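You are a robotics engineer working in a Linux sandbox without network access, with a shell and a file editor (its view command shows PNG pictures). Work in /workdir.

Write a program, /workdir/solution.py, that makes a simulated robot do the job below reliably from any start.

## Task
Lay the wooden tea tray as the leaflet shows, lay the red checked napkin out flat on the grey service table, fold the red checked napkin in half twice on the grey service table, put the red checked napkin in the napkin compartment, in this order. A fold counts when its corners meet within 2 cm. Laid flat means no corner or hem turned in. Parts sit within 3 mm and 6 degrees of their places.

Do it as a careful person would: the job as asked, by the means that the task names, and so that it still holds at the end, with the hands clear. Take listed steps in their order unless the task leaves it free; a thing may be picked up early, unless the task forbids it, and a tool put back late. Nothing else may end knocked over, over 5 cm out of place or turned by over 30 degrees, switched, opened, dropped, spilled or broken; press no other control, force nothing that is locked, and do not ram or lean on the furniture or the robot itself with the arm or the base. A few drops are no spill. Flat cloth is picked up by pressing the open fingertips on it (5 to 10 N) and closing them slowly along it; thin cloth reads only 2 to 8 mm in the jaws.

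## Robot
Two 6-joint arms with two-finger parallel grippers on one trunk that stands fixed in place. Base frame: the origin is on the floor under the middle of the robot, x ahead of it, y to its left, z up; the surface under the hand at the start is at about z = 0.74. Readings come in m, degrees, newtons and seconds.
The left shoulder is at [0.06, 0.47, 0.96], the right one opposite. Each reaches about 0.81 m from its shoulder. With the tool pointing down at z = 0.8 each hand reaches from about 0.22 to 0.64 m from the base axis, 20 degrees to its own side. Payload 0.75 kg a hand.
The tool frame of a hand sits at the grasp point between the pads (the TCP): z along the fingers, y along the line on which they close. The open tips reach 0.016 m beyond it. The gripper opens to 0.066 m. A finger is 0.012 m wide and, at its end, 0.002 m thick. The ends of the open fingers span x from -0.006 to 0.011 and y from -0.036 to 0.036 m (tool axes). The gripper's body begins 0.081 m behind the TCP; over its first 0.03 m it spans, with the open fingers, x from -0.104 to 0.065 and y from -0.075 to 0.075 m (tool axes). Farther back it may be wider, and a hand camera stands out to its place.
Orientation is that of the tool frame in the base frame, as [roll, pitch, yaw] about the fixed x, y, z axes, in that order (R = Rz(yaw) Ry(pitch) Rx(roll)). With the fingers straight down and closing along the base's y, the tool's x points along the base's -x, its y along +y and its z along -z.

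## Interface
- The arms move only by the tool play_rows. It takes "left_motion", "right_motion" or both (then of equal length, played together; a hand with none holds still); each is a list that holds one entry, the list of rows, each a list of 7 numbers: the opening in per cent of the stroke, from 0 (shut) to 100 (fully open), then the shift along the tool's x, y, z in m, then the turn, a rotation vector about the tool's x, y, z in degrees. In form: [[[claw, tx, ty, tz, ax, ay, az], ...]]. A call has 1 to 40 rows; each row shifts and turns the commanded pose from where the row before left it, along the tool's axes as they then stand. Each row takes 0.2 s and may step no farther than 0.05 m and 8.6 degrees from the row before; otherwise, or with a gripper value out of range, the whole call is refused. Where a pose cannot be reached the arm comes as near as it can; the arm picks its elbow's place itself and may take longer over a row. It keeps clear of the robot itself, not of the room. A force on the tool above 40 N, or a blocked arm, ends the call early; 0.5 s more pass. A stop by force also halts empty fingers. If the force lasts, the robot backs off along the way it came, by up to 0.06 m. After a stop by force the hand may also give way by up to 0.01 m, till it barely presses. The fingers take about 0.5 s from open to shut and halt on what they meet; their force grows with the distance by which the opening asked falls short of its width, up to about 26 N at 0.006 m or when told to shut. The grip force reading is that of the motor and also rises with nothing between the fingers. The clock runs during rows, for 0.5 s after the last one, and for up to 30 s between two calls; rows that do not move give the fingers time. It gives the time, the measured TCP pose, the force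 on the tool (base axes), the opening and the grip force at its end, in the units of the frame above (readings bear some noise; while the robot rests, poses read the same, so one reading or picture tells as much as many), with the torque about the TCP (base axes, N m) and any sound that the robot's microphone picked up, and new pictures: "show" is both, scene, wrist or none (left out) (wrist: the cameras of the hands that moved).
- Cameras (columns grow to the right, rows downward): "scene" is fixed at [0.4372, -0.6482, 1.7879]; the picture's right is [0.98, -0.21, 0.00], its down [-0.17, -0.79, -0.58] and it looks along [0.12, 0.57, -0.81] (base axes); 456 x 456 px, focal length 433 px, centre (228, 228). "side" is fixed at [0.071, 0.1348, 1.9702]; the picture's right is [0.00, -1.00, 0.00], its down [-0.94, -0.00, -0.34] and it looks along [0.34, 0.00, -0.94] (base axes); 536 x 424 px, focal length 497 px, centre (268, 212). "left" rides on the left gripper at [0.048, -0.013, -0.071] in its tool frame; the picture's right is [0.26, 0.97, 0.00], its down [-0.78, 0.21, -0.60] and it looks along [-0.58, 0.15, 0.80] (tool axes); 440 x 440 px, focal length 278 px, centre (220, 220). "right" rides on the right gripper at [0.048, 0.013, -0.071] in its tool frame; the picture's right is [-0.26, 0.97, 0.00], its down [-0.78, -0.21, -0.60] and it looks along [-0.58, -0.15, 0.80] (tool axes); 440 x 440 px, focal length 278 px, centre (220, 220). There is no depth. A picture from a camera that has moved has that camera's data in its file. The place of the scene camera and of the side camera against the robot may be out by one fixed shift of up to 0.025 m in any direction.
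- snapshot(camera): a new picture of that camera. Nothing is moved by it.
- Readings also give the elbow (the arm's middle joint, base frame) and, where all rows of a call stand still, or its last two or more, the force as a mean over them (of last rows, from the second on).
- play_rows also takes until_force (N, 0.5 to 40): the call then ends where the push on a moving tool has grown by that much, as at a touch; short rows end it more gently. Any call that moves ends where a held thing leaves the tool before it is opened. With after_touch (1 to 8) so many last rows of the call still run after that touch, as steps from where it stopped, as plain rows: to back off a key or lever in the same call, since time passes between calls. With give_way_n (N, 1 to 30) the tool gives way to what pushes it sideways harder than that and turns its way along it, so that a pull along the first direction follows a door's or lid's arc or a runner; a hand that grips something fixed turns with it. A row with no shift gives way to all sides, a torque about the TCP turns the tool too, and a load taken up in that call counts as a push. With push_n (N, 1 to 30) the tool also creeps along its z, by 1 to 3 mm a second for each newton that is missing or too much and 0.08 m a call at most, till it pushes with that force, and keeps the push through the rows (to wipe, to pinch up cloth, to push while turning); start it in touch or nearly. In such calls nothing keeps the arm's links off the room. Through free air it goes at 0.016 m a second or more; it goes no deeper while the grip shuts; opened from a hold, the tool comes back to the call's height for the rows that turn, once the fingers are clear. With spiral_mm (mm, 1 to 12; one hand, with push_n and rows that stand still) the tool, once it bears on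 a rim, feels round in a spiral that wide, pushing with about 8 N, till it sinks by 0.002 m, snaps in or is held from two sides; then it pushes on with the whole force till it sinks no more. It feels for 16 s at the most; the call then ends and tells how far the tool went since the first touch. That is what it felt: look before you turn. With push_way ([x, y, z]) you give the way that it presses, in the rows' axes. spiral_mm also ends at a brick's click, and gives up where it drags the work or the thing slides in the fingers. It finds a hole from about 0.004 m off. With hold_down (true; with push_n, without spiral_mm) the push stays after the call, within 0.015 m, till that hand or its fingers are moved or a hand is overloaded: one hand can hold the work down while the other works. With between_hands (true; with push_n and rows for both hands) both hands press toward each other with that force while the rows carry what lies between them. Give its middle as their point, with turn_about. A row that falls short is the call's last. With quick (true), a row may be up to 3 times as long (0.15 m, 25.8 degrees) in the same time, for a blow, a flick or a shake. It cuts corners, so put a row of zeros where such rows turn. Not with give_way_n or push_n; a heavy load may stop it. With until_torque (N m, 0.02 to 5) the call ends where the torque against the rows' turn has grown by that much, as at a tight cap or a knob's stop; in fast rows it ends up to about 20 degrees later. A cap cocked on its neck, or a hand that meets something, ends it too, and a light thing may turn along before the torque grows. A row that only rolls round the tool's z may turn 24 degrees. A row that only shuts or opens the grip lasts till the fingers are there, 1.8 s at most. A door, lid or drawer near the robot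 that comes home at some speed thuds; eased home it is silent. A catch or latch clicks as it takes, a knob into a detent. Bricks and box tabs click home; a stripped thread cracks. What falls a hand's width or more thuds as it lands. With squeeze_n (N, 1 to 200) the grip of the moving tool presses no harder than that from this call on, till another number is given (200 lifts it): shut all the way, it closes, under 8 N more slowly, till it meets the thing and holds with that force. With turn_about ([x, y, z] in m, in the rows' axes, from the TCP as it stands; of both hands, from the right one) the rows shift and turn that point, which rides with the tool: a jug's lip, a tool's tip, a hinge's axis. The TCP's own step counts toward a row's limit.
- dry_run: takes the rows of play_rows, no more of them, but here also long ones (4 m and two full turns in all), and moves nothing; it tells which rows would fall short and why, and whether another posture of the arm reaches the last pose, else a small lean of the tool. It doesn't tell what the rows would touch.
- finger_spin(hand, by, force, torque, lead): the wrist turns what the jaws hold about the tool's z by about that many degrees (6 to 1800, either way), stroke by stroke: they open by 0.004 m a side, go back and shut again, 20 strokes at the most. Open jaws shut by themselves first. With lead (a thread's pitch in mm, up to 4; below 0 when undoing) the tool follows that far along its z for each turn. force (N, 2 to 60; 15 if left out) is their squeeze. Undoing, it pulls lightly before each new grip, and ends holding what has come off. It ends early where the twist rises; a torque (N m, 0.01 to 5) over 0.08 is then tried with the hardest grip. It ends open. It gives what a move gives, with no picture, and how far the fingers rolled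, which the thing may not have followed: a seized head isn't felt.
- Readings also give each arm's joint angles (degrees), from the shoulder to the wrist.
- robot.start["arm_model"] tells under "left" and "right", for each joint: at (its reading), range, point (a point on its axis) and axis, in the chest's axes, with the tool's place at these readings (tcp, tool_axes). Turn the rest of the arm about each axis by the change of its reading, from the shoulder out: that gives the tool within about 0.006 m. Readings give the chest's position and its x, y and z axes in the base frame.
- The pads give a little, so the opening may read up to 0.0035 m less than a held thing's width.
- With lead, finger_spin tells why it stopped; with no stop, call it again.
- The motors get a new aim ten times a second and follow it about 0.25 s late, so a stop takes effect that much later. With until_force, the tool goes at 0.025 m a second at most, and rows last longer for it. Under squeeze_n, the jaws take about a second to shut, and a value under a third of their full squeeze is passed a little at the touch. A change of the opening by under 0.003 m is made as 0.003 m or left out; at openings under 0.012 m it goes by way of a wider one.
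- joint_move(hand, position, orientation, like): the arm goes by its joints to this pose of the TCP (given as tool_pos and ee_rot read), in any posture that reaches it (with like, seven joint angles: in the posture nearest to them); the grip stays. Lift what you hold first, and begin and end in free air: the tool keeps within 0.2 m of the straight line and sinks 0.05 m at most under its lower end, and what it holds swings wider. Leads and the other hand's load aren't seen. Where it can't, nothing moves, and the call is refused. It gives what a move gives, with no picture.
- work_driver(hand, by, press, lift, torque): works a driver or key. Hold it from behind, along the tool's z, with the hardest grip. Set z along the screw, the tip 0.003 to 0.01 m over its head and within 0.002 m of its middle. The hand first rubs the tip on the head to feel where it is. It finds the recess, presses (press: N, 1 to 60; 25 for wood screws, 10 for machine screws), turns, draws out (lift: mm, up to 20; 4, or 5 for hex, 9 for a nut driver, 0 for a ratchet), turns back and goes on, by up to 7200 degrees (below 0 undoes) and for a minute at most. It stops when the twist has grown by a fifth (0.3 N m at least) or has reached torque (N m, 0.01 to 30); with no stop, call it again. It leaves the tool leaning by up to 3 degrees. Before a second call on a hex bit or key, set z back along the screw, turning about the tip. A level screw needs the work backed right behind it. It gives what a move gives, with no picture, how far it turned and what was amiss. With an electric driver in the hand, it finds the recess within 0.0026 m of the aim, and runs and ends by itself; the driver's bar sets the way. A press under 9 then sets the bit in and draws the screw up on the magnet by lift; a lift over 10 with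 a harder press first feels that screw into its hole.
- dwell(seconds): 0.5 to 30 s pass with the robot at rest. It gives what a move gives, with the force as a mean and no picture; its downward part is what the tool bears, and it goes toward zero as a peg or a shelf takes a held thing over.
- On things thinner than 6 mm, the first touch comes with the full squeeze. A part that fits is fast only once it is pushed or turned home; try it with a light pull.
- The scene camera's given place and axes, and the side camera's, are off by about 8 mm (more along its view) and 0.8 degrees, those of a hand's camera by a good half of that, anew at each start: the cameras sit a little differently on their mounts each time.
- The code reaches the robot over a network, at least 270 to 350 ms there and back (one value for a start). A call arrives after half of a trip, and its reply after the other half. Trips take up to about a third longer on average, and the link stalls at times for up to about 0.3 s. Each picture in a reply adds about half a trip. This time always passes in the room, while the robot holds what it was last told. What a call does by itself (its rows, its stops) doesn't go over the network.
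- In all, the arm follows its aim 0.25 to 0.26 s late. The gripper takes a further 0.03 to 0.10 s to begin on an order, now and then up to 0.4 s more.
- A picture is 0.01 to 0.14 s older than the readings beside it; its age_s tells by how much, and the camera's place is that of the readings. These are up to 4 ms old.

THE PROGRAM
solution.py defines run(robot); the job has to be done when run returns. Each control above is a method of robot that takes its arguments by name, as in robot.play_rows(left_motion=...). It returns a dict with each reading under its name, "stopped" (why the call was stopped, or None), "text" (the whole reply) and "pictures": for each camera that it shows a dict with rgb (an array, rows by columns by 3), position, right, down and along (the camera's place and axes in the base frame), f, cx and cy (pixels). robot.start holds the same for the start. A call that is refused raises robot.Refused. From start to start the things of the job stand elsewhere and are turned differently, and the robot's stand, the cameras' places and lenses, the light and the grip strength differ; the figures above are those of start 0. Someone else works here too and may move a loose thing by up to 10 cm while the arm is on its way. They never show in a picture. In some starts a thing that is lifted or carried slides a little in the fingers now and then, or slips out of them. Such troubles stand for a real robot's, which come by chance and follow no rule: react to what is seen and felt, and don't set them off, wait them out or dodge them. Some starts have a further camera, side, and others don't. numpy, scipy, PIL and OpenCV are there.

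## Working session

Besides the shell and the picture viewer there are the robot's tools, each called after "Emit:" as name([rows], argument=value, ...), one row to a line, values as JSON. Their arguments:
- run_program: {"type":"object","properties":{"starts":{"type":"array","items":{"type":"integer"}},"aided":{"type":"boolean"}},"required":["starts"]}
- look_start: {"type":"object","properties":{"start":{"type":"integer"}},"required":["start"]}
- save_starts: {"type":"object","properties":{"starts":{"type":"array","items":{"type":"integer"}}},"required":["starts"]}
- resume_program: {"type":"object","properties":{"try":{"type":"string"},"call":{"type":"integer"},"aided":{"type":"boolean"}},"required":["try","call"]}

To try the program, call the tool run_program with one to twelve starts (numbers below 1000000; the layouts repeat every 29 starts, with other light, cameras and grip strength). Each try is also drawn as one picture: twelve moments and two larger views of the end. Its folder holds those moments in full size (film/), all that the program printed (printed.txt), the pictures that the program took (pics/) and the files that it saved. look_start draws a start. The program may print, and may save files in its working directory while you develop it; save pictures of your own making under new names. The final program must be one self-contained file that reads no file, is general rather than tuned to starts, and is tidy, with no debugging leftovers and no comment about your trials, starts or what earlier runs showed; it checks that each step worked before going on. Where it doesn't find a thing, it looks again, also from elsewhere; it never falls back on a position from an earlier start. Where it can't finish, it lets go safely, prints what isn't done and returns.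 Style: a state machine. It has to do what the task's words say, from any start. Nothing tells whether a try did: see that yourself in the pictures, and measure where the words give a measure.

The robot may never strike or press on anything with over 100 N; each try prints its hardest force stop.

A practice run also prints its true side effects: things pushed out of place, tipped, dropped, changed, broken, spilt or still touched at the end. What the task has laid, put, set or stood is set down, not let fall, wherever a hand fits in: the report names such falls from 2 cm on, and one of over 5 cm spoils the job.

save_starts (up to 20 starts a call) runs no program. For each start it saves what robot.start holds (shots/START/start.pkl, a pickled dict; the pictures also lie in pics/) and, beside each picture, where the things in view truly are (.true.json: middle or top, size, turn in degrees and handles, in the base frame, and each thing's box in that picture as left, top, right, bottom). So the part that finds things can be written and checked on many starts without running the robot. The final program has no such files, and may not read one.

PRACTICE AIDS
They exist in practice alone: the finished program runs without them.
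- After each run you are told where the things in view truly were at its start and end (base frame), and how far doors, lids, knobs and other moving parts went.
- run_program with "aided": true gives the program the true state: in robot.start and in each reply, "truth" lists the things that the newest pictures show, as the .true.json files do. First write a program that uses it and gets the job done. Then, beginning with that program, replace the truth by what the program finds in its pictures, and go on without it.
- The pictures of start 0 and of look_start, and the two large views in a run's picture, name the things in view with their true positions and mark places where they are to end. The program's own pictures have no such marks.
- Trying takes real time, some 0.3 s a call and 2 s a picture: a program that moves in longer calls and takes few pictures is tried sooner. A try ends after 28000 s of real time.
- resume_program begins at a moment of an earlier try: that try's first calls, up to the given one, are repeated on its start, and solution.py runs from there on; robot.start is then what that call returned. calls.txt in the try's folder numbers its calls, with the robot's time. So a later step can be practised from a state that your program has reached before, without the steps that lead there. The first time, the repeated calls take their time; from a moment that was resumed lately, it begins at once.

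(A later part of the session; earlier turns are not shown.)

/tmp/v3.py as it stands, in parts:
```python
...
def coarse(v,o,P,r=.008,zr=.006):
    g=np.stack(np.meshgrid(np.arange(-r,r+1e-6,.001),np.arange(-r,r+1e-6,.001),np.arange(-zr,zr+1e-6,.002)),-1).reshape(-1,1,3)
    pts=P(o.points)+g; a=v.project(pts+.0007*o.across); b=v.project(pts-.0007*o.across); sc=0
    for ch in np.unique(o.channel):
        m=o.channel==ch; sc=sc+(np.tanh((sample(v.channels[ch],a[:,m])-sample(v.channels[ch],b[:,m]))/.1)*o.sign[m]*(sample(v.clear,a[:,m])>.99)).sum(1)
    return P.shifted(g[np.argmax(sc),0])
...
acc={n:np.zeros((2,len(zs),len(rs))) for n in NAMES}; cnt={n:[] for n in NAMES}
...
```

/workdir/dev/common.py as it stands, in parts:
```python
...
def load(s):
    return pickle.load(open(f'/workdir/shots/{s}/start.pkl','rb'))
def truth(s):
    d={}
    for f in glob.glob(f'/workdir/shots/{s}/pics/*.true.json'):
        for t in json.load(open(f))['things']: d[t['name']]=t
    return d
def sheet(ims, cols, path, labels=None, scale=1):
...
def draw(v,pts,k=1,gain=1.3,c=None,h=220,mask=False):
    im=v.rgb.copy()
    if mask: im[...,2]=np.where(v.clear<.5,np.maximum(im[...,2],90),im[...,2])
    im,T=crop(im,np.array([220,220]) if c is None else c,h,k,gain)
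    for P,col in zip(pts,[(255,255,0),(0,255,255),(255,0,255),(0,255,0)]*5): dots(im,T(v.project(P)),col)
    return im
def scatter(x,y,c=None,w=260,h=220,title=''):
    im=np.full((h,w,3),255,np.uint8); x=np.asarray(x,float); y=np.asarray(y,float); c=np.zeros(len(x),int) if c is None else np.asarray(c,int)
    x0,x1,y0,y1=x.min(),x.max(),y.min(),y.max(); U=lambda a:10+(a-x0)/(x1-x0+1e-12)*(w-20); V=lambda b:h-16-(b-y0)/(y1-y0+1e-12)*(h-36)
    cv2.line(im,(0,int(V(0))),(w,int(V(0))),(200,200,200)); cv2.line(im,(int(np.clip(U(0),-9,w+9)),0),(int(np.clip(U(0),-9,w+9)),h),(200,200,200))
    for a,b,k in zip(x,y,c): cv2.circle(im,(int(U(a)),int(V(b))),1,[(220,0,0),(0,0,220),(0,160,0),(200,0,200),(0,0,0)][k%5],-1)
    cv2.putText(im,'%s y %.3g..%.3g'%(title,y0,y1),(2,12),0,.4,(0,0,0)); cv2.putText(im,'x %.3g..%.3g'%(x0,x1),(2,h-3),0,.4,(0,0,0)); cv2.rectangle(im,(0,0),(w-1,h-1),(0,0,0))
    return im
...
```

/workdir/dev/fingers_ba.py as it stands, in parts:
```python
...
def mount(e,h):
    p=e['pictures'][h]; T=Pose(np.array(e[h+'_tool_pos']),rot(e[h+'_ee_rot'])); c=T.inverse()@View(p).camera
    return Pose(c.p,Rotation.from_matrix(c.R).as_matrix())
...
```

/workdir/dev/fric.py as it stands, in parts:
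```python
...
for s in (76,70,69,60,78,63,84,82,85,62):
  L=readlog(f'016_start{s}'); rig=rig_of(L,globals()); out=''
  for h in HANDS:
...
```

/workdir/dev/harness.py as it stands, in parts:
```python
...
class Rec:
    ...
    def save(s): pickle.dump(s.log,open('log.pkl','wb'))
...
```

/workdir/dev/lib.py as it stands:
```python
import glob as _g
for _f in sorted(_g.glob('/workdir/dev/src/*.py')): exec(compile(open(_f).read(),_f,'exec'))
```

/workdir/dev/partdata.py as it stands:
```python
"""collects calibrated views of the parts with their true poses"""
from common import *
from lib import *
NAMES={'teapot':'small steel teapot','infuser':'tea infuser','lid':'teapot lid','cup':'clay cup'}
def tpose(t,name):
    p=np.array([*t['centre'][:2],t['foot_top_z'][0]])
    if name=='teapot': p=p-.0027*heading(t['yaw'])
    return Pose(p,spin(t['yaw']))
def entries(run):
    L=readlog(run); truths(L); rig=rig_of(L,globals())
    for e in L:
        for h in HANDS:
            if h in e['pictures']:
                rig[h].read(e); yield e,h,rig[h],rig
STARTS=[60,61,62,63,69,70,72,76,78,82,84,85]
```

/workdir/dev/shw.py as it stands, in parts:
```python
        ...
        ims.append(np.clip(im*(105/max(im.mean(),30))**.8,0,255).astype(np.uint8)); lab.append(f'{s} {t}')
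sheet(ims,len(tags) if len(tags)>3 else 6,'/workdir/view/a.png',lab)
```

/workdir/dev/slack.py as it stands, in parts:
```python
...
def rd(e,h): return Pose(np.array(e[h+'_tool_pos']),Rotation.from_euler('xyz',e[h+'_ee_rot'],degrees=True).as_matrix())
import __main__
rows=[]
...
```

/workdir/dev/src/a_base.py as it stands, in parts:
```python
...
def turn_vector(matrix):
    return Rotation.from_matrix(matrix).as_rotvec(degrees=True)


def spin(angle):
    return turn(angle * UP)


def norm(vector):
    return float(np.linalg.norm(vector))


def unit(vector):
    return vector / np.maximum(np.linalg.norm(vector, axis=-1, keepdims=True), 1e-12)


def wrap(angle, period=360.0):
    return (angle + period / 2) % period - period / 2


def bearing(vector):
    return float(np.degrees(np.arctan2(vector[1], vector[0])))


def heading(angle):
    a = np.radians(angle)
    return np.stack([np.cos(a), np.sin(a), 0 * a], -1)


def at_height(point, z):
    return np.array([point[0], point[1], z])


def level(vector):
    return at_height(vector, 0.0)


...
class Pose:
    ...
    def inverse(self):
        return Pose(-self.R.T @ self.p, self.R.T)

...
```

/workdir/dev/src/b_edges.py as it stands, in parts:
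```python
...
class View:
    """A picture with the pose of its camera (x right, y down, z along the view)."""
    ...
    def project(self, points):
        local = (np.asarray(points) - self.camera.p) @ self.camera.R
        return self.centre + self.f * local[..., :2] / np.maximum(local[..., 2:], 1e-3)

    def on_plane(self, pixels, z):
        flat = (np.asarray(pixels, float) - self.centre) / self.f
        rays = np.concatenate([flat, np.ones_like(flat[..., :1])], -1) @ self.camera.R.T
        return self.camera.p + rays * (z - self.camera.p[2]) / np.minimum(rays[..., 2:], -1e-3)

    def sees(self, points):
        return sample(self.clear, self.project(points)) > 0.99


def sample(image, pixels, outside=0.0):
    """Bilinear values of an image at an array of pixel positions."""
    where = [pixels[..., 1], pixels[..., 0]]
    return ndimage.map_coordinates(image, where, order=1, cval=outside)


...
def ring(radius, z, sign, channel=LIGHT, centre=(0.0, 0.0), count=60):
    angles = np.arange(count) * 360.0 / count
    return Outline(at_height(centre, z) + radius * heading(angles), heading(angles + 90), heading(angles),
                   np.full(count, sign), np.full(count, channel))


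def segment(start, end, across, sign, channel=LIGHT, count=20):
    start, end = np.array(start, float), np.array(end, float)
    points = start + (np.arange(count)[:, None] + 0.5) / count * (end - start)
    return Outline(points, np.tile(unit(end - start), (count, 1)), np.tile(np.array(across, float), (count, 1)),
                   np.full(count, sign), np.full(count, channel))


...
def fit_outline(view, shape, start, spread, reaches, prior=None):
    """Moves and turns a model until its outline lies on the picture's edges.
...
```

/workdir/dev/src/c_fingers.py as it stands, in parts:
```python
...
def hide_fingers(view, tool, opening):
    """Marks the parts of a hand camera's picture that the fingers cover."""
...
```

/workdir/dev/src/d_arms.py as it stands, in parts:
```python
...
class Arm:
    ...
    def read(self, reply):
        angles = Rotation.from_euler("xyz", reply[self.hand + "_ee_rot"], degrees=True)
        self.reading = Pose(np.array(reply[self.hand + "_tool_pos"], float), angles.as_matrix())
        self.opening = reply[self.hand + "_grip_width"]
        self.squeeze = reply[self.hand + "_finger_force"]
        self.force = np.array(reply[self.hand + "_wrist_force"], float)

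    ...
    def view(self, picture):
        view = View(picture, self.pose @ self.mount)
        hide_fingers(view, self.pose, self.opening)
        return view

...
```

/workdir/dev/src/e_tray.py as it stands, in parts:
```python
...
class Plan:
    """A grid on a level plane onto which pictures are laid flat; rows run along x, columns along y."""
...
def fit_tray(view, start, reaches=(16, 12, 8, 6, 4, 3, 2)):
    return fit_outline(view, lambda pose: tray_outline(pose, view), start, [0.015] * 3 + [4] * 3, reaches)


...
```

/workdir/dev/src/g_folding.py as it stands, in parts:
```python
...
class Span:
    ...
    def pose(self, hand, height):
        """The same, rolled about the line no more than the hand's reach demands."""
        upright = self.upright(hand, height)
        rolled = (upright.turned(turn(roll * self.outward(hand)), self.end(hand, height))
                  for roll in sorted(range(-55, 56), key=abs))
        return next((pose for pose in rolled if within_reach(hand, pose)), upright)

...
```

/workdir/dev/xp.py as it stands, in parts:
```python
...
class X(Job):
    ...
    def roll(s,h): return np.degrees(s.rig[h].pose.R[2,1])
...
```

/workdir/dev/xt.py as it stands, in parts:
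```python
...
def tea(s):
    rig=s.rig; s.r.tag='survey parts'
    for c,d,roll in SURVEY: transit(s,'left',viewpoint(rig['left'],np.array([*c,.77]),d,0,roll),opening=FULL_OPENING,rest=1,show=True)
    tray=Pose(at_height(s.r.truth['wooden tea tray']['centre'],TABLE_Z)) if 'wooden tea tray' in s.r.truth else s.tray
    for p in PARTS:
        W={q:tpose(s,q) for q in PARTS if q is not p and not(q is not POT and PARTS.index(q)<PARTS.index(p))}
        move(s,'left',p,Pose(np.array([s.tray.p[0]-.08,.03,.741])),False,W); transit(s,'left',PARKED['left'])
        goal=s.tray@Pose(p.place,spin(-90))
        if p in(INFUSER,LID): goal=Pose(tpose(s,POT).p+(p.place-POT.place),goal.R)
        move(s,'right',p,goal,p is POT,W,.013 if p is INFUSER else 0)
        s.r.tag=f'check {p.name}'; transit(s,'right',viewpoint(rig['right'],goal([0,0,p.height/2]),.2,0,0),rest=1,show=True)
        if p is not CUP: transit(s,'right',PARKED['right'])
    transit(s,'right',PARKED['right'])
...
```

```bash
cd /workdir/dev; mkdir -p old; cp -r src old/src_019; cat > src/h_parts.py <<'E'


# ---------------------------------------------------------------- the tea things and how they look

@dataclass(frozen=True, eq=False)
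class Part:
    """A round tea thing in its own frame: the origin under its middle, the pot's handle along x."""
    name: str
    height: float
    radius: float           # with all that stands out from it
    rings: tuple            # its sharp circles: radius, height, and how which channel changes outward
    grip_height: float      # of the finger ends
    grip_aside: float       # from its axis, along the line on which the jaws close
    width: float            # between the jaws
    opening: float          # of the jaws on their way to it
    place: np.ndarray       # in the tray's frame


POT = Part("teapot", 0.08, 0.071, ((0.0233, 0.07, 1, LIGHT), (0.0305, 0.08, 1, LIGHT), (0.0395, 0.069, -1, LIGHT)),
           0.05, 0.03, 0.019, 0.036, LARGE_MAT)
INFUSER = Part("infuser", 0.048, 0.029, ((0.0191, 0.048, 1, LIGHT), (0.029, 0.048, -1, LIGHT)),
               0.042, 0.0, 0.058, FULL_OPENING, LARGE_MAT + 0.025 * UP)
LID = Part("lid", 0.03, 0.029, ((0.008, 0.028, 1, LIGHT), (0.029, 0.01, -1, LIGHT)),
           0.015, 0.0, 0.015, 0.036, LARGE_MAT + 0.066 * UP)
CUP = Part("cup", 0.062, 0.03, ((0.0245, 0.061, 1, LIGHT), (0.0283, 0.061, -1, WARM)),
           0.042, 0.0, 0.056, FULL_OPENING, SMALL_MAT)
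PARTS = (POT, INFUSER, LID, CUP)
HANDLE_BEARING = -90.0      # on the tray; the spout then points at the small mat
HANDLE = np.array([[0.043, 0, 0.06], [0.058, 0, 0.06], [0.065, 0, 0.048], [0.064, 0, 0.028], [0.058, 0, 0.017]])
SPOUT_TIP = np.array([-0.0605, 0.0, 0.07])


def circles(part):
    outlines = [ring(*circle) for circle in part.rings]
    return sum(outlines[1:], outlines[0])


def limbs(pose, view):
    """The outline of the pot's handle and of its spout's tip, as far as its body doesn't hide them."""
    eye = pose.inverse()(view.camera.p)
    outline = ring(0.004, SPOUT_TIP[2], -1, LIGHT, SPOUT_TIP, 16)
    for start, end in zip(HANDLE, HANDLE[1:]):
        aside = unit(np.cross(end - start, eye - start))
        for side in (aside, -aside):
            outline += segment(start + 0.005 * side, end + 0.005 * side, side, 1, count=7)
    rays = outline.points + np.linspace(0, 0.1, 21)[:, None, None] * unit(eye - outline.points)
    return outline[~np.any((np.linalg.norm(rays[..., :2], axis=-1) < 0.042) & (rays[..., 2] < 0.076), 0)]


def contrast(view, outline, pose, gap=0.0015):
    """The summed evidence for an outline at one pose: 1 for each point that lies on a clear edge of its kind."""
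    outer, inner = (view.project(pose(outline.points + side * gap * outline.across)) for side in (1, -1))
    change = sample(view.channels[LIGHT], outer) - sample(view.channels[LIGHT], inner)
    clear = (sample(view.clear, outer) > 0.99) & (sample(view.clear, inner) > 0.99)
    return float(np.sum(clear * np.tanh(outline.sign * change / 0.08)))


def turn_pot(view, pose, span=180):
    """The pot's pose with its handle where the picture shows it, and how far that turn beats any other."""
    angles = np.arange(-span, span, 2.0)
    poses = [Pose(pose.p, pose.R @ spin(angle)) for angle in angles]
    scores = np.array([contrast(view, limbs(tried, view), tried) for tried in poses])
    best = np.argmax(scores)
    fit = fit_outline(view, lambda tried: limbs(tried, view), poses[best], [0, 0, 0, 0, 0, 3], (4, 3, 2))
    return fit.pose, scores[best] - np.max(scores[np.abs(wrap(angles - angles[best])) > 12], initial=0.0)


def circle_map(view, plan, radius, z, sign, channel):
    """For each foot position on a plan: how well the picture shows one circle there, and the share of it in view."""
    pixels = view.project(plan.points + z * UP)
    clear = cv2.erode((sample(view.clear, pixels) > 0.99).astype(np.float32), np.ones((3, 3), np.uint8))
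    slope = np.stack(np.gradient(sample(view.channels[channel], pixels)), -1)
    slope *= (clear / np.sqrt(np.sum(slope ** 2, -1) + 0.03 ** 2))[..., None]
    half = int(radius / plan.cell) + 3
    offsets = np.moveaxis(np.mgrid[-half:half + 1, -half:half + 1], 0, -1).astype(float)
    band = np.exp(-0.5 * ((np.linalg.norm(offsets, axis=-1) - radius / plan.cell) / 0.6) ** 2)
    kernel = sign * unit(offsets) * (band / band.sum())[..., None]
    return (sum(cv2.filter2D(slope[..., k], -1, kernel[..., k], borderType=cv2.BORDER_CONSTANT) for k in (0, 1)),
            cv2.filter2D(clear, -1, band / band.sum(), borderType=cv2.BORDER_CONSTANT))


def fit_part(view, part, start, tilt=0.0):
    """Refines a part's pose in one picture."""
    reach = max(0.003 * view.f / norm(view.camera.p - start.p), 2.5)
    return fit_outline(view, lambda _: circles(part), start, [0.006, 0.006, 0.005, tilt, tilt, 0],
                       (reach, 0.6 * reach, 2, 2))


def spot_part(view, part, near, span):
    """Seeks a part that stands upright round a point; gives its fit, or None."""
    plan = Plan(near[:2] - span - 0.045, near[:2] + span + 0.045, 0.0016, near[2])
    shares = [found / np.maximum(seen, 0.6) for found, seen in (circle_map(view, plan, *circle) for circle in part.rings)]
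    score = (np.mean(shares, 0) + np.min(shares, 0)) / 2
    cell = np.unravel_index(np.argmax(score), score.shape)
    fit = fit_part(view, part, Pose(plan.at(cell)))
    fit.score=score[cell]
    return fit
E
cat > t_spot.py <<'E'
from partdata import *
import time
R=[]; t0=time.time(); n=0
for s in STARTS:
    for e,h,arm,rig in entries(f'016_start{s}'):
        w=e['tag'].split()
        if not(e['tag']=='survey parts' or w[-1] in('far','near')): continue
        v=arm.view(e['pictures'][h]); fresh={t['name'] for t in e.get('truth',[])}
        for p in PARTS:
            t=e['T'][NAMES[p.name]]; P=tpose(t,p.name)
            f=spot_part(v,p,np.array([.5,.3 if h=='left' else .15,.74]),.33); n+=1
            err=norm(level(f.pose.p-P.p)); vis=v.sees(Pose(P.p)(circles(p).points)).mean()
            R.append((s,e['n'],PARTS.index(p),err,vis,f.score,f.support,f.seen,norm(v.camera.p-P.p),t['tilt'],P.p[2],f.pose.p[2]))
print((time.time()-t0)/n); R=np.array(R); np.save('/tmp/spot.npy',R)
ims=[]
for k in range(4):
    Q=R[R[:,2]==k]; ok=Q[:,3]<.012; c=np.where(ok,2,np.where((Q[:,4]>.7)&(Q[:,10]<.745),0,4))
    ims.append(scatter(Q[:,5],Q[:,6],c,360,300,PARTS[k].name))
sheet(ims,4,'/workdir/view/a.png')
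E
time python3 t_spot.py
```

```text
0.09535334137983101
real	1m22.335s
user	1m19.418s
sys	0m3.087s
```

View /workdir/view/a.png

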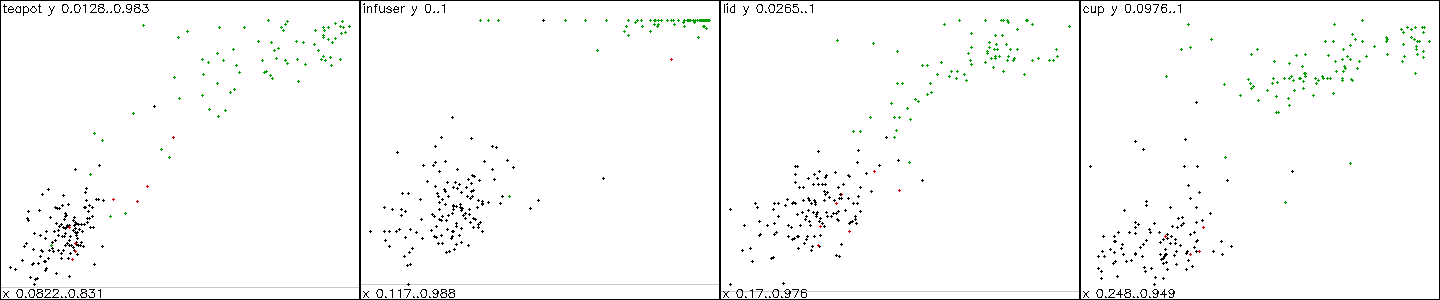

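```bash
cd /workdir/dev; cat > /tmp/v7.py <<'E'
import numpy as np
np.set_printoptions(precision=3,suppress=True,linewidth=200)
R=np.load('/tmp/spot.npy'); q=R[:,5]+R[:,6]; ok=R[:,3]<.012
for k in range(4):
    m=R[:,2]==k
    print(k,'false top',np.sort(q[m&~ok])[-5:],'true low',np.sort(q[m&ok&(R[:,4]>.7)])[:12], 'n',(m&ok).sum())
print('false');print(R[~ok&(q>1.08)])
print('missed');print(R[(R[:,4]>.75)&(R[:,10]<.745)&((q<1.2)|~ok)&(R[:,8]<.42)])
E
python3 /tmp/v7.py
```

```text
0 false top [0.679 0.726 0.758 0.993 1.068] true low [0.329 0.564 0.609 0.828 0.834 0.912 0.921 0.994 1.177 1.207 1.212 1.216] n 77
1 false top [0.956 0.958 1.115 1.562 1.739] true low [0.808 1.582 1.72  1.726 1.748 1.779 1.788 1.789 1.793 1.802 1.811 1.811] n 78
2 false top [0.989 0.995 1.035 1.052 1.107] true low [1.049 1.068 1.069 1.125 1.144 1.156 1.2   1.214 1.232 1.245 1.266 1.317] n 78
3 false top [0.97  0.982 1.037 1.149 1.186] true low [1.026 1.057 1.293 1.3   1.317 1.32  1.32  1.348 1.358 1.363 1.367 1.372] n 105
false
[[ 62.    138.      2.      0.634   0.      0.541   0.567   1.      0.774   0.      0.746   0.74 ]
 [ 72.     35.      3.      0.014   0.633   0.469   0.717   0.5     0.378   0.      0.74    0.741]
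 [ 84.     11.      3.      0.254   0.142   0.666   0.483   1.      0.472   0.      0.74    0.741]
 [ 84.     34.      1.      0.017   0.383   0.562   1.      0.358   0.507   0.      0.74    0.74 ]
 [ 84.     35.      1.      0.02    1.      0.889   0.85    1.      0.465   0.      0.74    0.741]
 [ 85.     68.      1.      0.014   1.      0.715   0.4     1.      0.253   0.      0.765   0.742]]
missed
[[ 61.     15.      0.      0.001   1.      0.522   0.656   1.      0.272   0.      0.74    0.742]
 [ 61.     16.      0.      0.002   1.      0.303   0.261   1.      0.187   0.      0.74    0.739]
 [ 62.     17.      0.      0.002   0.956   0.287   0.541   0.944   0.197   0.      0.74    0.743]
 [ 62.     19.      0.      0.003   1.      0.355   0.639   1.      0.198   0.      0.74    0.743]
 [ 62.     98.      3.      0.004   0.825   0.527   0.53    0.833   0.243   0.      0.74    0.744]
 [ 69.    107.      2.      0.005   1.      0.594   0.475   1.      0.15    0.      0.74    0.741]
 [ 72.     35.      0.      0.003   1.      0.267   0.567   1.      0.256   0.      0.74    0.741]
 [ 76.    154.      3.      0.102   1.      0.483   0.289   0.633   0.194   0.      0.741   0.741]
 [ 82.     32.      2.      0.008   0.8     0.479   0.589   0.608   0.417   0.      0.74    0.74 ]
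 [ 82.     70.      2.      0.009   0.817   0.462   0.588   0.667   0.393   0.      0.74    0.74 ]
 [ 82.    149.      3.      0.005   1.      0.651   0.375   1.      0.193   0.      0.74    0.742]
 [ 84.     11.      2.      0.161   1.      0.573   0.371   0.875   0.389   0.      0.74    0.739]
 [ 84.     35.      2.      0.272   1.      0.421   0.325   1.      0.344   0.      0.74    0.74 ]
 [ 84.     56.      2.      0.003   0.883   0.559   0.566   0.883   0.278   0.      0.74    0.742]
 [ 84.    100.      2.      0.483   1.      0.512   0.442   1.      0.239   0.      0.74    0.741]
 [ 84.    101.      2.      0.033   1.      0.38    0.17    0.933   0.153   0.      0.74    0.74 ]
 [ 84.    119.      2.      0.002   1.      0.502   0.642   1.      0.16    0.      0.741   0.745]
 [ 85.     68.      0.      0.083   1.      0.227   0.133   0.794   0.277   0.      0.74    0.74 ]
 [ 85.     69.      0.      0.004   1.      0.174   0.156   1.      0.21    0.      0.74    0.74 ]
 [ 85.    108.      0.      0.165   1.      0.213   0.22    0.833   0.294   0.      0.74    0.739]
 [ 85.    109.      0.      0.066   1.      0.221   0.104   0.533   0.229   0.      0.74    0.741]
 [ 85.    145.      0.      0.054   1.      0.363   0.317   1.      0.338   0.      0.741   0.741]
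 [ 85.    146.      0.      0.049   1.      0.227   0.163   0.578   0.275   0.      0.741   0.739]]
```

```bash
cd /workdir/dev; cat > /tmp/v8.py <<'E'
import sys; sys.path.insert(0,'/workdir/dev')
from partdata import *
want=[(61,15,0),(61,16,0),(62,17,0),(72,35,0),(62,98,3),(69,107,2),(76,154,3),(82,149,3),(84,11,2),(84,35,2),(84,100,2),(84,101,2),(84,119,2),(84,35,1),(82,32,2)]
ims=[];lab=[]
for s,n,k in want:
    for e,h,arm,rig in entries(f'016_start{s}'):
        if e['n']==n:
            p=PARTS[k]; v=arm.view(e['pictures'][h]); P=tpose(e['T'][NAMES[p.name]],p.name); f=spot_part(v,p,P.p,.02)
            c=v.project(P([0,0,p.height*.7])); hh=v.f*.075/norm(v.camera.p-P.p)
            ims.append(draw(v,[f.pose(circles(p).points[::3])],150/hh,1.3,c,hh)[:299,:299]); lab.append(f'{s} {n} {f.score:.2f} {f.support:.2f}')
sheet(ims,5,'/workdir/view/a.png',lab)
E
python3 /tmp/v8.py
```

```text
(no output)
```

View /workdir/view/a.png

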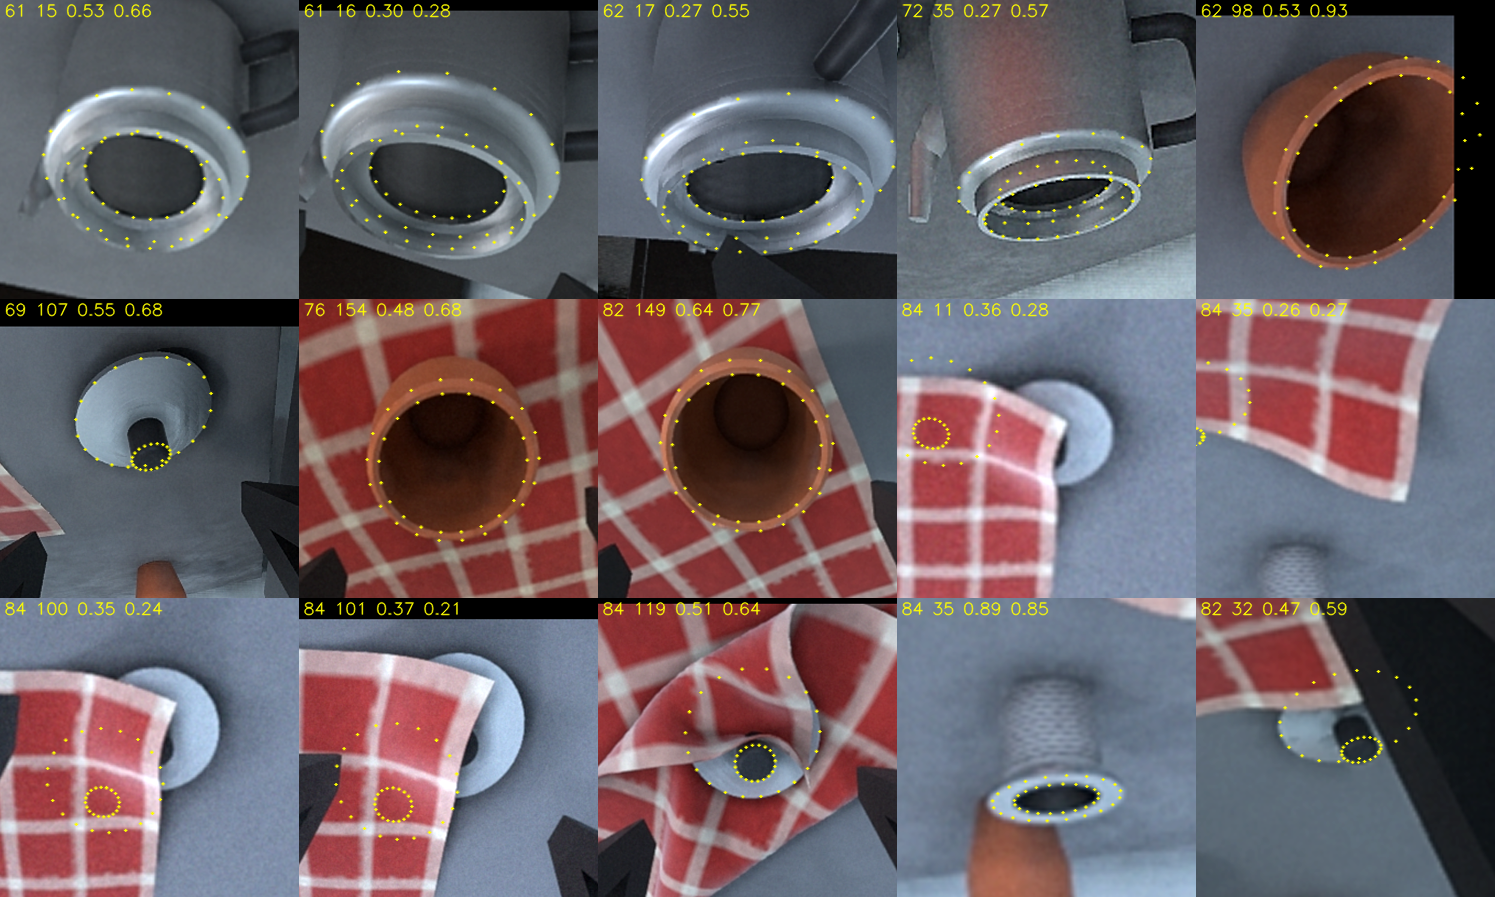

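```bash
cd /workdir/dev; cat > /tmp/v9.py <<'E'
import sys; sys.path.insert(0,'/workdir/dev')
exec(open('/tmp/v3.py').read().split('rs=np')[0])
o=ring(.0305,.08,1)+ring(.0332,.08,-1)
rs=np.arange(.015,.046,.0002); zs=np.arange(.055,.09,.0004); an=np.arange(0,360,4.); acc=[[],[]]; D=[]
for s in STARTS:
    for e,h,arm,rig in entries(f'016_start{s}'):
        w=e['tag'].split()
        if len(w)==3 and w[2] in('far','near') and w[1]=='teapot':
            t=e['T'][NAMES['teapot']]
            if t['tilt']>2: continue
            v=arm.view(e['pictures'][h]); P0=tpose(t,'teapot'); P=coarse(v,o,Pose(P0.p),.009,.008)
            f=fit_outline(v,lambda _:o,P,[.01,.01,.01,0,0,0],(2,2)); P=f.pose
            ob=np.degrees(np.arccos(unit(v.camera.p-P([0,0,.08]))[2])); D.append([ob,*(P.p-P0.p)*1000,f.support])
            pts=P.p+zs[:,None,None,None]*UP+rs[None,:,None,None]*heading(an)[None,None]
            px=v.project(pts); c=sample(v.clear,px)>.99
            a=sample(v.channels[0],px); g=np.tanh((np.roll(a,-1,1)-np.roll(a,1,1))/.05)*c*np.roll(c,1,1)*np.roll(c,-1,1)
            acc[int(ob>25)].append(g.sum(2)/np.maximum(c.sum(2),30))
D=np.array(D); print(np.round(D[np.argsort(D[:,0])][-12:],1)); print(np.median(D,0))
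ims=[]
for k in range(2):
    A=np.mean(acc[k],0); im=np.clip(128+A[::-1]*160,0,255).astype(np.uint8); ims.append(cv2.resize(im,None,fx=3,fy=4,interpolation=cv2.INTER_NEAREST))
    B=np.abs(A); B[:,[0,-1]]=0; pk=(B==ndimage.maximum_filter(B,(9,5)))&(B>.25)
    print(len(acc[k]),[(round(rs[j]*1000,1),round(zs[i]*1000,1),round(A[i,j],2)) for i,j in zip(*np.nonzero(pk))])
sheet(ims,2,'/workdir/view/a.png')
E
python3 /tmp/v9.py | sed 's/np.float64//g'
```

```text
[[26.4  3.  -0.1  3.   0.9]
 [26.7  2.8  0.6 -1.4  0.9]
 [27.7 -0.4  1.5  2.   0.9]
 [27.7 -4.1 -2.3  0.5  0.9]
 [32.9 -0.9  1.6  1.6  0.9]
 [36.9 -2.3  3.3  2.3  0.8]
 [37.5 -1.8  2.2  2.   0.8]
 [47.   0.4 -0.9  2.3  0.7]
 [49.   1.9  1.1  0.   0.5]
 [53.3 -7.2 -0.1 -8.2  0.4]
 [57.3 -3.4 -4.1  5.3  0.5]
 [69.6  0.8  2.   1.4  1. ]]
[24.727  -1.3855 -0.2199  0.9507  0.8667]
26 [((36.6), (68.6), (0.34)), ((39.0), (70.2), (-0.6)), ((23.8), (70.6), (0.61)), ((26.4), (72.2), (-0.4)), ((20.2), (78.6), (0.48)), ((30.6), (79.8), (0.83)), ((33.2), (79.8), (-0.74)), ((23.2), (81.0), (-0.35)), ((26.0), (87.8), (0.63)), ((28.0), (89.0), (-0.26))]
21 [((26.2), (64.6), (0.32)), ((36.4), (68.6), (0.46)), ((39.6), (69.0), (-0.68)), ((23.4), (69.8), (0.83)), ((25.8), (70.6), (-0.27)), ((30.4), (79.8), (0.85)), ((33.2), (80.2), (-0.62))]
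```

```bash
cd /workdir/dev; cat > t_spot.py <<'E'
from partdata import *
import time,sys
def cache():
    D=[]
    for s in STARTS:
        for e,h,arm,rig in entries(f'016_start{s}'):
            w=e['tag'].split()
            if not(e['tag']=='survey parts' or w[-1] in('far','near') or w[0]=='check'): continue
            D.append((s,e['n'],e['tag'],h,e['pictures'][h],arm.pose.p,arm.pose.R,arm.mount.p,arm.mount.R,arm.opening,e['T'],rig.tray.p,rig.tray.R))
    pickle.dump(D,open('/tmp/partviews.pkl','wb'))
if not os.path.exists('/tmp/partviews.pkl'): cache()
def allviews():
    for s,n,tag,h,pic,p,R,mp,mR,op,T,tp,tR in pickle.load(open('/tmp/partviews.pkl','rb')):
        v=View(pic,Pose(p,R)@Pose(mp,mR)); hide_fingers(v,Pose(p,R),op); v.tray=Pose(tp,tR); yield s,n,tag,h,v,T
def test(variants):
    R=[[] for _ in variants]
    for s,n,tag,h,v,T in allviews():
        if 'check' in tag: continue
        for k,p in enumerate(variants):
            t=T[NAMES[p.name]]; P=tpose(t,p.name)
            if t['tilt']>3 or (s==84 and p.name=='lid'): continue
            f=spot_part(v,p,at_height(v.on_plane([220,150],.78),.74),.2)
            R[k].append((s,n,norm(level(f.pose.p-P.p)),v.sees(Pose(P.p)(circles(p).points)).mean(),f.score,f.support,f.seen,norm(v.camera.p-P.p),P.p[2],p.name in tag))
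    for p,Q in zip(variants,R):
        Q=np.array(Q); q=Q[:,4]+Q[:,5]; ok=Q[:,2]<.012; tg=Q[:,9]>0
        print(p.name,p.rings,'\n  false',np.round(np.sort(q[Q[:,2]>.025])[-5:],2),'true',np.round(np.sort(q[ok&tg])[:8],2),'missed',Q[tg&~ok,:2].astype(int).tolist(),'>1.2',(ok&(q>1.2)).sum())
if __name__=='__main__':
    a,b,c,d=(.0235,.0705,1,0),(.0305,.08,1,0),(.0332,.08,-1,0),(.0395,.069,-1,0)
    test([replace(POT,rings=r) for r in((a,b,c),(a,b,c,d),(b,c),(a,b))]+[replace(CUP,rings=r) for r in(((.0245,.061,1,0),(.0283,.061,-1,0)),((.0245,.061,1,0),(.0245,.061,1,2)))]+[replace(LID,rings=((.008,.028,1,0),(.029,.01,-1,0))),replace(LID,rings=((.009,.023,1,0),(.029,.01,-1,0)))])
E
time python3 t_spot.py
```

```text
teapot ((0.0235, 0.0705, 1, 0), (0.0305, 0.08, 1, 0), (0.0332, 0.08, -1, 0)) 
  false [0.56 0.65 0.65 0.7  0.7 ] true [0.8  0.89 0.89 1.02 1.13 1.15 1.15 1.18] missed [[76, 17], [76, 34]] >1.2 57
teapot ((0.0235, 0.0705, 1, 0), (0.0305, 0.08, 1, 0), (0.0332, 0.08, -1, 0), (0.0395, 0.069, -1, 0)) 
  false [0.45 0.45 0.47 0.5  0.53] true [0.45 0.75 0.83 0.93 0.95 0.95 1.06 1.09] missed [[76, 34]] >1.2 51
teapot ((0.0305, 0.08, 1, 0), (0.0332, 0.08, -1, 0)) 
  false [0.57 0.58 0.58 0.58 0.63] true [0.56 0.84 0.88 0.88 1.03 1.04 1.06 1.1 ] missed [[76, 17], [76, 34]] >1.2 55
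teapot ((0.0235, 0.0705, 1, 0), (0.0305, 0.08, 1, 0)) 
  false [1.   1.02 1.03 1.04 1.05] true [0.99 1.14 1.44 1.46 1.46 1.5  1.5  1.51] missed [[62, 17]] >1.2 68
cup ((0.0245, 0.061, 1, 0), (0.0283, 0.061, -1, 0)) 
  false [1.47 1.49 1.49 1.52 1.53] true [1.01 1.09 1.24 1.25 1.27 1.28 1.28 1.29] missed [[62, 139], [62, 156], [85, 145], [85, 146]] >1.2 63
cup ((0.0245, 0.061, 1, 0), (0.0245, 0.061, 1, 2)) 
  false [0.69 0.72 0.72 0.75 0.92] true [1.06 1.11 1.19 1.23 1.33 1.41 1.43 1.59] missed [[85, 145], [85, 146]] >1.2 68
lid ((0.008, 0.028, 1, 0), (0.029, 0.01, -1, 0)) 
  false [0.8  0.81 0.82 0.85 0.86] true [1.23 1.42 1.5  1.6  1.61 1.63 1.64 1.65] missed [] >1.2 63
lid ((0.009, 0.023, 1, 0), (0.029, 0.01, -1, 0)) 
  false [0.84 0.85 0.87 0.87 0.9 ] true [1.   1.17 1.2  1.28 1.33 1.37 1.38 1.43] missed [] >1.2 56
real	1m19.095s
user	1m17.819s
sys	0m1.468s
```

```bash
cd /workdir/dev; cat > /tmp/v6.py <<'E'
import sys; sys.path.insert(0,'/workdir/dev')
from common import *
for s in range(29):
    T=truth(s); l=T.get('tea tray leaflet'); tr=T.get('wooden tea tray',{}).get('centre',[0,0,0]); p=T.get('small steel teapot',{}).get('centre')
    if l: print(s,np.round(np.array(l['centre'])-[tr[0],0,0],3),l['size'],l['yaw'],l['tilt'],l['foot_top_z'],'tray',tr[:2],'pot',p)
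E
python3 /tmp/v6.py | tr -d "'(),"; python3 - <<'E'
import sys; sys.path.insert(0,'/workdir/dev')
from common import *
sheet([load(s)['pictures']['scene']['rgb'] for s in (0,4,8,26,18,24)],3,'/workdir/view/a.png',[0,4,8,26,18,24],1.1)
E
```

```text
2 [ 0.317 -0.183  0.873] [0.42 0.193 0.265] -98.0 0 [0.74 1.005] tray [0.388 -0.305] pot [0.498 0.237 0.78]
4 [ 0.326 -0.095  0.873] [0.42 0.193 0.265] -101.0 0 [0.74 1.005] tray [0.388 -0.305] pot [0.674 0.226 0.78]
5 [ 0.305 -0.151  0.873] [0.42 0.193 0.265] -94.0 0 [0.74 1.005] tray [0.438 -0.255] pot [0.539 0.492 0.78]
11 [ 0.31  -0.271  0.873] [0.42 0.193 0.265] -88.0 0 [0.74 1.005] tray [0.388 -0.305] pot [0.554 0.366 0.78]
14 [ 0.318 -0.062  0.873] [0.42 0.193 0.265] -95.0 0 [0.74 1.005] tray [0.438 -0.255] pot [0.459 0.448 0.78]
16 [ 0.332 -0.075  0.873] [0.42 0.193 0.265] -87.0 0 [0.74 1.005] tray [0.388 -0.305] pot [0.456 0.462 0.78]
22 [ 0.303 -0.134  0.873] [0.42 0.193 0.265] -87.0 0 [0.74 1.005] tray [0.438 -0.255] pot [0.684 0.429 0.78]
23 [ 0.355 -0.15   0.873] [0.42 0.193 0.265] -90.0 0 [0.74 1.005] tray [0.388 -0.305] pot [0.445 0.402 0.78]
24 [ 0.309 -0.17   0.873] [0.42 0.193 0.265] -91.0 0 [0.74 1.005] tray [0.388 -0.305] pot [0.588 0.442 0.78]
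```

View /workdir/view/a.png

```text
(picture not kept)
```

```bash
cd /workdir/dev; python3 - <<'E'
s=open('src/h_parts.py').read()
s=s.replace('''((0.0233, 0.07, 1, LIGHT), (0.0305, 0.08, 1, LIGHT), (0.0395, 0.069, -1, LIGHT)),
           0.05,''','''((0.0235, 0.0705, 1, LIGHT), (0.0305, 0.08, 1, LIGHT), (0.0332, 0.08, -1, LIGHT)),
           0.05,''')
s=s.replace("((0.0245, 0.061, 1, LIGHT), (0.0283, 0.061, -1, WARM))","((0.0245, 0.061, 1, LIGHT), (0.0245, 0.061, 1, WARM))")
s=s.replace("# its sharp circles: radius, height, and how which channel changes outward","# its sharp circles, the two plainest first: radius, height, sign and channel")
s=s[:s.index('def spot_part')]+'''def spot_part(view, part, near, span):
    """Seeks a part that stands upright round a point; gives how sure the find is (over 1: sure) and its pose."""
    plan = Plan(near[:2] - span - 0.045, near[:2] + span + 0.045, 0.0016, near[2])
    maps = [circle_map(view, plan, *circle) for circle in part.rings[:2]]
    shares = [found / np.maximum(seen, 0.6) for found, seen in maps]
    score = (np.mean(shares, 0) + np.min(shares, 0)) / 2
    cell = np.unravel_index(np.argmax(score), score.shape)
    fit = fit_part(view, part, Pose(plan.at(cell)))
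    return (score[cell] + fit.support * min(fit.seen / 0.6, 1)) / 1.1, fit.pose
'''
open('src/h_parts.py','w').write(s)
E
cat > t_part2.py <<'E'
from t_spot import *
Q={p:[] for p in PARTS}; F={p:[] for p in PARTS}; Y=[]
for s,n,tag,h,v,T in allviews():
    if 'check' in tag:
        p=[p for p in PARTS if p.name in tag][0]; t=T[NAMES[p.name]]; tr=Pose(at_height(T['wooden tea tray']['centre'],.74)); P=tpose(t,p.name)
        q,E=spot_part(v,p,v.tray(p.place),.02); f=fit_tray(v,v.tray,(6,4,3,2))
        a=v.tray.inverse()(E.p); G=fit_outline(v,lambda _:circles(p),Pose(f.pose(at_height(f.pose.inverse()(E.p),p.place[2])),f.pose.R),[.006,.006,.001,0,0,0],(4,3,2,2)).pose; b=f.pose.inverse()(G.p); c=tr.inverse()(P.p)
        print(s,p.name,'q %.2f'%q,'truth',np.round((c-p.place)*1000,1),'cal',np.round((a-c)*1000,1),'pic',np.round((b-c)*1000,1),'tray %.2f %.2f'%(f.support,f.seen),'tilt',t['tilt'],np.round(turn_vector(fit_part(v,p,E,8).pose.R),1))
        continue
    for p in PARTS:
        t=T[NAMES[p.name]]; P=tpose(t,p.name)
        if t['tilt']>3 or (s==84 and p.name=='lid'): continue
        q,E=spot_part(v,p,at_height(v.on_plane([220,150],.78),.74),.2); d=norm(level(E.p-P.p))
        if d>.025: F[p].append(q)
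        elif p.name in tag: Q[p].append(q)
        if p is POT and q>1:
            G,m=turn_pot(v,E); Y.append((wrap(bearing(G.R[:,0])-t['yaw']),m,'teapot' in tag,s,n))
for p in PARTS: print(p.name,np.round(np.sort(F[p])[-4:],2),np.round(np.sort(Q[p])[:6],2))
Y=np.array(Y); print(np.round(Y[np.argsort(Y[:,1])][:14],1)); g=Y[Y[:,1]>8]; print(len(g),len(Y),np.std(g[:,0]),np.abs(g[:,0]).max(),g[:,0].mean())
E
time python3 t_part2.py
```

```text
60 teapot q 1.41 truth [-0.8  0.7  0. ] cal [ 1.5 -0.7 -0.9] pic [ 0.8 -0.2 -0.3] tray 0.69 0.55 tilt 0 [ 0.4  0.2 -0. ]
60 infuser q 1.29 truth [-8. -5.  0.] cal [ 0.4 -0.5  0.1] pic [0.  0.1 0.6] tray 0.60 0.55 tilt 0 [0.  0.1 0. ]
60 lid q 0.99 truth [-9. -5. -0.] cal [-2.2 -0.4 -3.5] pic [-3.9  0.1 -0.1] tray 0.66 0.61 tilt 0 [ 1.6 -2.1 -0. ]
60 cup q 1.66 truth [-1. -2.  0.] cal [ 0.8 -0.1  0. ] pic [ 1.1 -0.2  0.5] tray 0.55 0.62 tilt 0 [0.3 0.2 0. ]
62 teapot q 1.46 truth [-2.7  1.7  0. ] cal [-0.2 -0.4 -0.3] pic [ 0.4 -0.3 -0.8] tray 0.66 0.52 tilt 0 [-0. -0.  0.]
62 infuser q 0.56 truth [-17.   5.  17.] cal [-24.4  -0.7 -15.5] pic [-23.3  -1.  -16.9] tray 0.47 0.53 tilt 30 [ 2.5 -0.6 -0. ]
62 lid q 0.57 truth [-159.   17.  -68.] cal [126.2  45.   67.8] pic [125.7  44.8  68. ] tray 0.70 0.60 tilt 0 [ 2.1 -2.4  0. ]
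62 cup q 1.67 truth [-6. -3.  0.] cal [1.4 0.1 0.1] pic [ 0.9  0.5 -0.3] tray 0.61 0.62 tilt 0 [-0.3  0.3  0. ]
63 teapot q 1.41 truth [ 4.3 -1.4  0. ] cal [ 0.7  0.1 -0.2] pic [ 0.9 -0.1  0.2] tray 0.64 0.50 tilt 0 [-0.1  0.4 -0. ]
63 infuser q 1.28 truth [  6. -11.   0.] cal [-0.3 -0.1  1.5] pic [ 0.1 -0.4  1. ] tray 0.67 0.53 tilt 0 [ 0.1  0.1 -0. ]
63 lid q 0.88 truth [  6. -12.  -0.] cal [-4.4 -0.4 -1.6] pic [-5.1 -0.4 -0.1] tray 0.69 0.56 tilt 0 [ 2.1 -2.6  0. ]
63 cup q 1.61 truth [1. 1. 0.] cal [0.6 0.8 0.9] pic [0.6 0.4 1. ] tray 0.65 0.61 tilt 0 [-0.1 -0.   0. ]
69 teapot q 1.45 truth [1.4 0.6 0. ] cal [ 1.1 -0.4 -0.8] pic [0.9 0.1 0. ] tray 0.65 0.55 tilt 0 [ 0.4  0.3 -0. ]
69 infuser q 1.24 truth [3. 1. 0.] cal [ 0.4 -0.8  0.4] pic [-0.1 -0.4  0.7] tray 0.68 0.56 tilt 0 [ 0.2  0.4 -0. ]
69 lid q 0.90 truth [ 3. -0. -0.] cal [-4.7 -0.  -1. ] pic [-5.2  0.2 -0.1] tray 0.75 0.63 tilt 0 [-1.  -1.9  0. ]
69 cup q 1.64 truth [-0.  1.  0.] cal [ 0.7 -0.1  0.2] pic [0.6 0.2 0.7] tray 0.57 0.61 tilt 0 [ 0.2  0.3 -0. ]
70 teapot q 1.51 truth [ 2.8 -0.3  0. ] cal [-0.3 -0.3 -0.3] pic [ 0.3 -0.2 -0.2] tray 0.70 0.58 tilt 0 [-0.1  0.  -0. ]
70 infuser q 1.15 truth [ 5. -4.  0.] cal [-0.6  0.3  0.9] pic [-0.1  0.5  0.9] tray 0.71 0.59 tilt 0 [-0.8  0.1 -0. ]
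70 lid q 0.87 truth [ 6. -4. -0.] cal [ 2.7 -0.7  3.9] pic [ 0.7 -0.4  0.1] tray 0.76 0.64 tilt 9 [-0.2 -0.1 -0. ]
70 cup q 1.61 truth [1. 2. 0.] cal [0.9 0.  0.3] pic [ 0.5 -0.1  0.7] tray 0.62 0.63 tilt 0 [-0.3  0.1  0. ]
76 teapot q 1.39 truth [1.  1.7 0. ] cal [ 1.8 -0.1  0. ] pic [ 1.6 -0.2 -0.9] tray 0.67 0.56 tilt 0 [ 0.3  0.2 -0. ]
76 infuser q 1.28 truth [0. 5. 0.] cal [ 0.5 -0.1  0.6] pic [ 0.4 -0.4 -0.2] tray 0.65 0.57 tilt 0 [-0.5  0.5  0. ]
76 lid q 0.96 truth [ 0.  4. -0.] cal [-3.2 -0.9 -1.6] pic [-4.4 -1.3 -0.1] tray 0.71 0.64 tilt 0 [ 1.7 -0.8  0. ]
76 cup q 1.69 truth [ 0. -2.  0.] cal [1.2 0.6 1. ] pic [1.5 0.3 0.2] tray 0.53 0.62 tilt 0 [ 0.   0.5 -0. ]
78 teapot q 1.41 truth [-1.1 -0.3  0. ] cal [ 0.5 -0.  -0.7] pic [ 0.6  0.3 -0. ] tray 0.65 0.51 tilt 0 [0.1 0.1 0. ]
78 infuser q 1.32 truth [-3. -1.  0.] cal [-0.5 -0.5  0.4] pic [-0.3  0.   0.8] tray 0.68 0.52 tilt 0 [-0.3 -0.5  0. ]
78 lid q 0.79 truth [-3. -3. -0.] cal [ 1.9 -0.  -0.1] pic [ 2.   0.1 -0. ] tray 0.76 0.57 tilt 11 [-9.4 -1.7 -0. ]
78 cup q 1.64 truth [-1. -1.  0.] cal [ 1.3 -0.2 -0.1] pic [ 1.3 -0.3  0.6] tray 0.60 0.61 tilt 0 [-0.1  0.2 -0. ]
82 teapot q 0.38 truth [-17.7 256.7 -40. ] cal [  71.  -220.6   39.6] pic [  71.3 -220.2   40. ] tray 1.00 0.54 tilt 90 [-0.2 -0.4  0. ]
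82 infuser q 0.00 truth [-14. 259. -33.] cal [ -51.7 -323.3   33. ] pic [ -51.8 -320.8   33. ] tray 0.83 0.19 tilt 0 [0. 0. 0.]
82 lid q 0.00 truth [ 57. 197.   5.] cal [-122.7 -261.3   -5. ] pic [-121.3 -258.    -5. ] tray 0.85 0.27 tilt 1 [0. 0. 0.]
82 cup q 1.64 truth [-2.  1.  0.] cal [ 1.1 -1.6 -0.5] pic [-0.1  1.6  0.5] tray 0.83 0.62 tilt 0 [-0.1 -0.1  0. ]
84 teapot q 1.40 truth [ 6.  -1.3  0. ] cal [ 0.5 -0.4 -0.6] pic [ 0.9 -0.2 -0.4] tray 0.68 0.51 tilt 0 [ 0.1 -0.5 -0. ]
84 infuser q 1.33 truth [ 9. -8.  0.] cal [-0.4 -0.2  0.6] pic [-0.   0.4  0.2] tray 0.68 0.54 tilt 0 [-0.3 -0.3  0. ]
84 lid q 0.90 truth [10. -5.  7.] cal [-0.  -0.4 -0.4] pic [ 3.4  1.4 -6.9] tray 0.32 0.63 tilt 4 [-0.3 -5.4 -0. ]
84 cup q 1.66 truth [ 2.  4. -1.] cal [-1.   1.6  4. ] pic [-6.1 -1.2  1.2] tray 0.15 0.62 tilt 3 [-1.7 -1.7  0. ]
85 teapot q 0.30 truth [-188.8  319.5   -7. ] cal [ 224.8 -343.7    4. ] pic [ 226.7 -345.     7. ] tray 1.00 0.51 tilt 0 [-2.6  1.1 -0. ]
85 infuser q 0.00 truth [-173.  312.   -7.] cal [ 108.2 -377.2    7. ] pic [ 108.6 -376.8    7. ] tray 1.00 0.03 tilt 0 [0. 0. 0.]
85 lid q 0.00 truth [-168.  296.   -9.] cal [ 103.2 -361.2    9. ] pic [ 103.6 -360.9    9. ] tray 1.00 0.09 tilt 10 [0. 0. 0.]
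85 cup q 1.62 truth [2. 2. 0.] cal [ 1.1  0.4 -0.1] pic [ 1.1 -0.2  0.3] tray 0.87 0.63 tilt 0 [-0.4  0.1 -0. ]
teapot [0.75 0.76 0.82 0.83] [0.9  1.1  1.19 1.23 1.24 1.27]
infuser [0.79 0.84 0.86 0.89] [0.76 1.13 1.44 1.57 1.57 1.58]
lid [0.72 0.74 0.77 0.78] [1.11 1.29 1.36 1.45 1.46 1.48]
cup [0.65 0.65 0.68 0.83] [0.97 1.01 1.08 1.12 1.21 1.28]
[[ -75.5    0.1    1.    63.    36. ]
 [-147.3    0.5    1.    60.    17. ]
 [ -73.2    1.4    1.    82.    32. ]
 [ 144.2    1.9    1.    70.    33. ]
 [ 135.4    1.9    1.    62.    38. ]
 [  94.9    1.9    0.    60.    14. ]
 [ 171.3    2.6    1.    78.    36. ]
 [  -0.8    2.8    1.    69.    31. ]
 [-132.     2.8    1.    69.    32. ]
 [   0.3    3.1    1.    85.    34. ]
 [   0.9    3.3    0.    78.    12. ]
 [   0.8    3.3    1.    85.    35. ]
 [  -0.5    3.5    1.    78.    35. ]
 [   0.5    5.2    0.    76.    14. ]]
45 67 35.58165249683145 170.09403147074414 -0.1295082927047891
real	0m37.271s
user	0m36.292s
sys	0m1.097s
```

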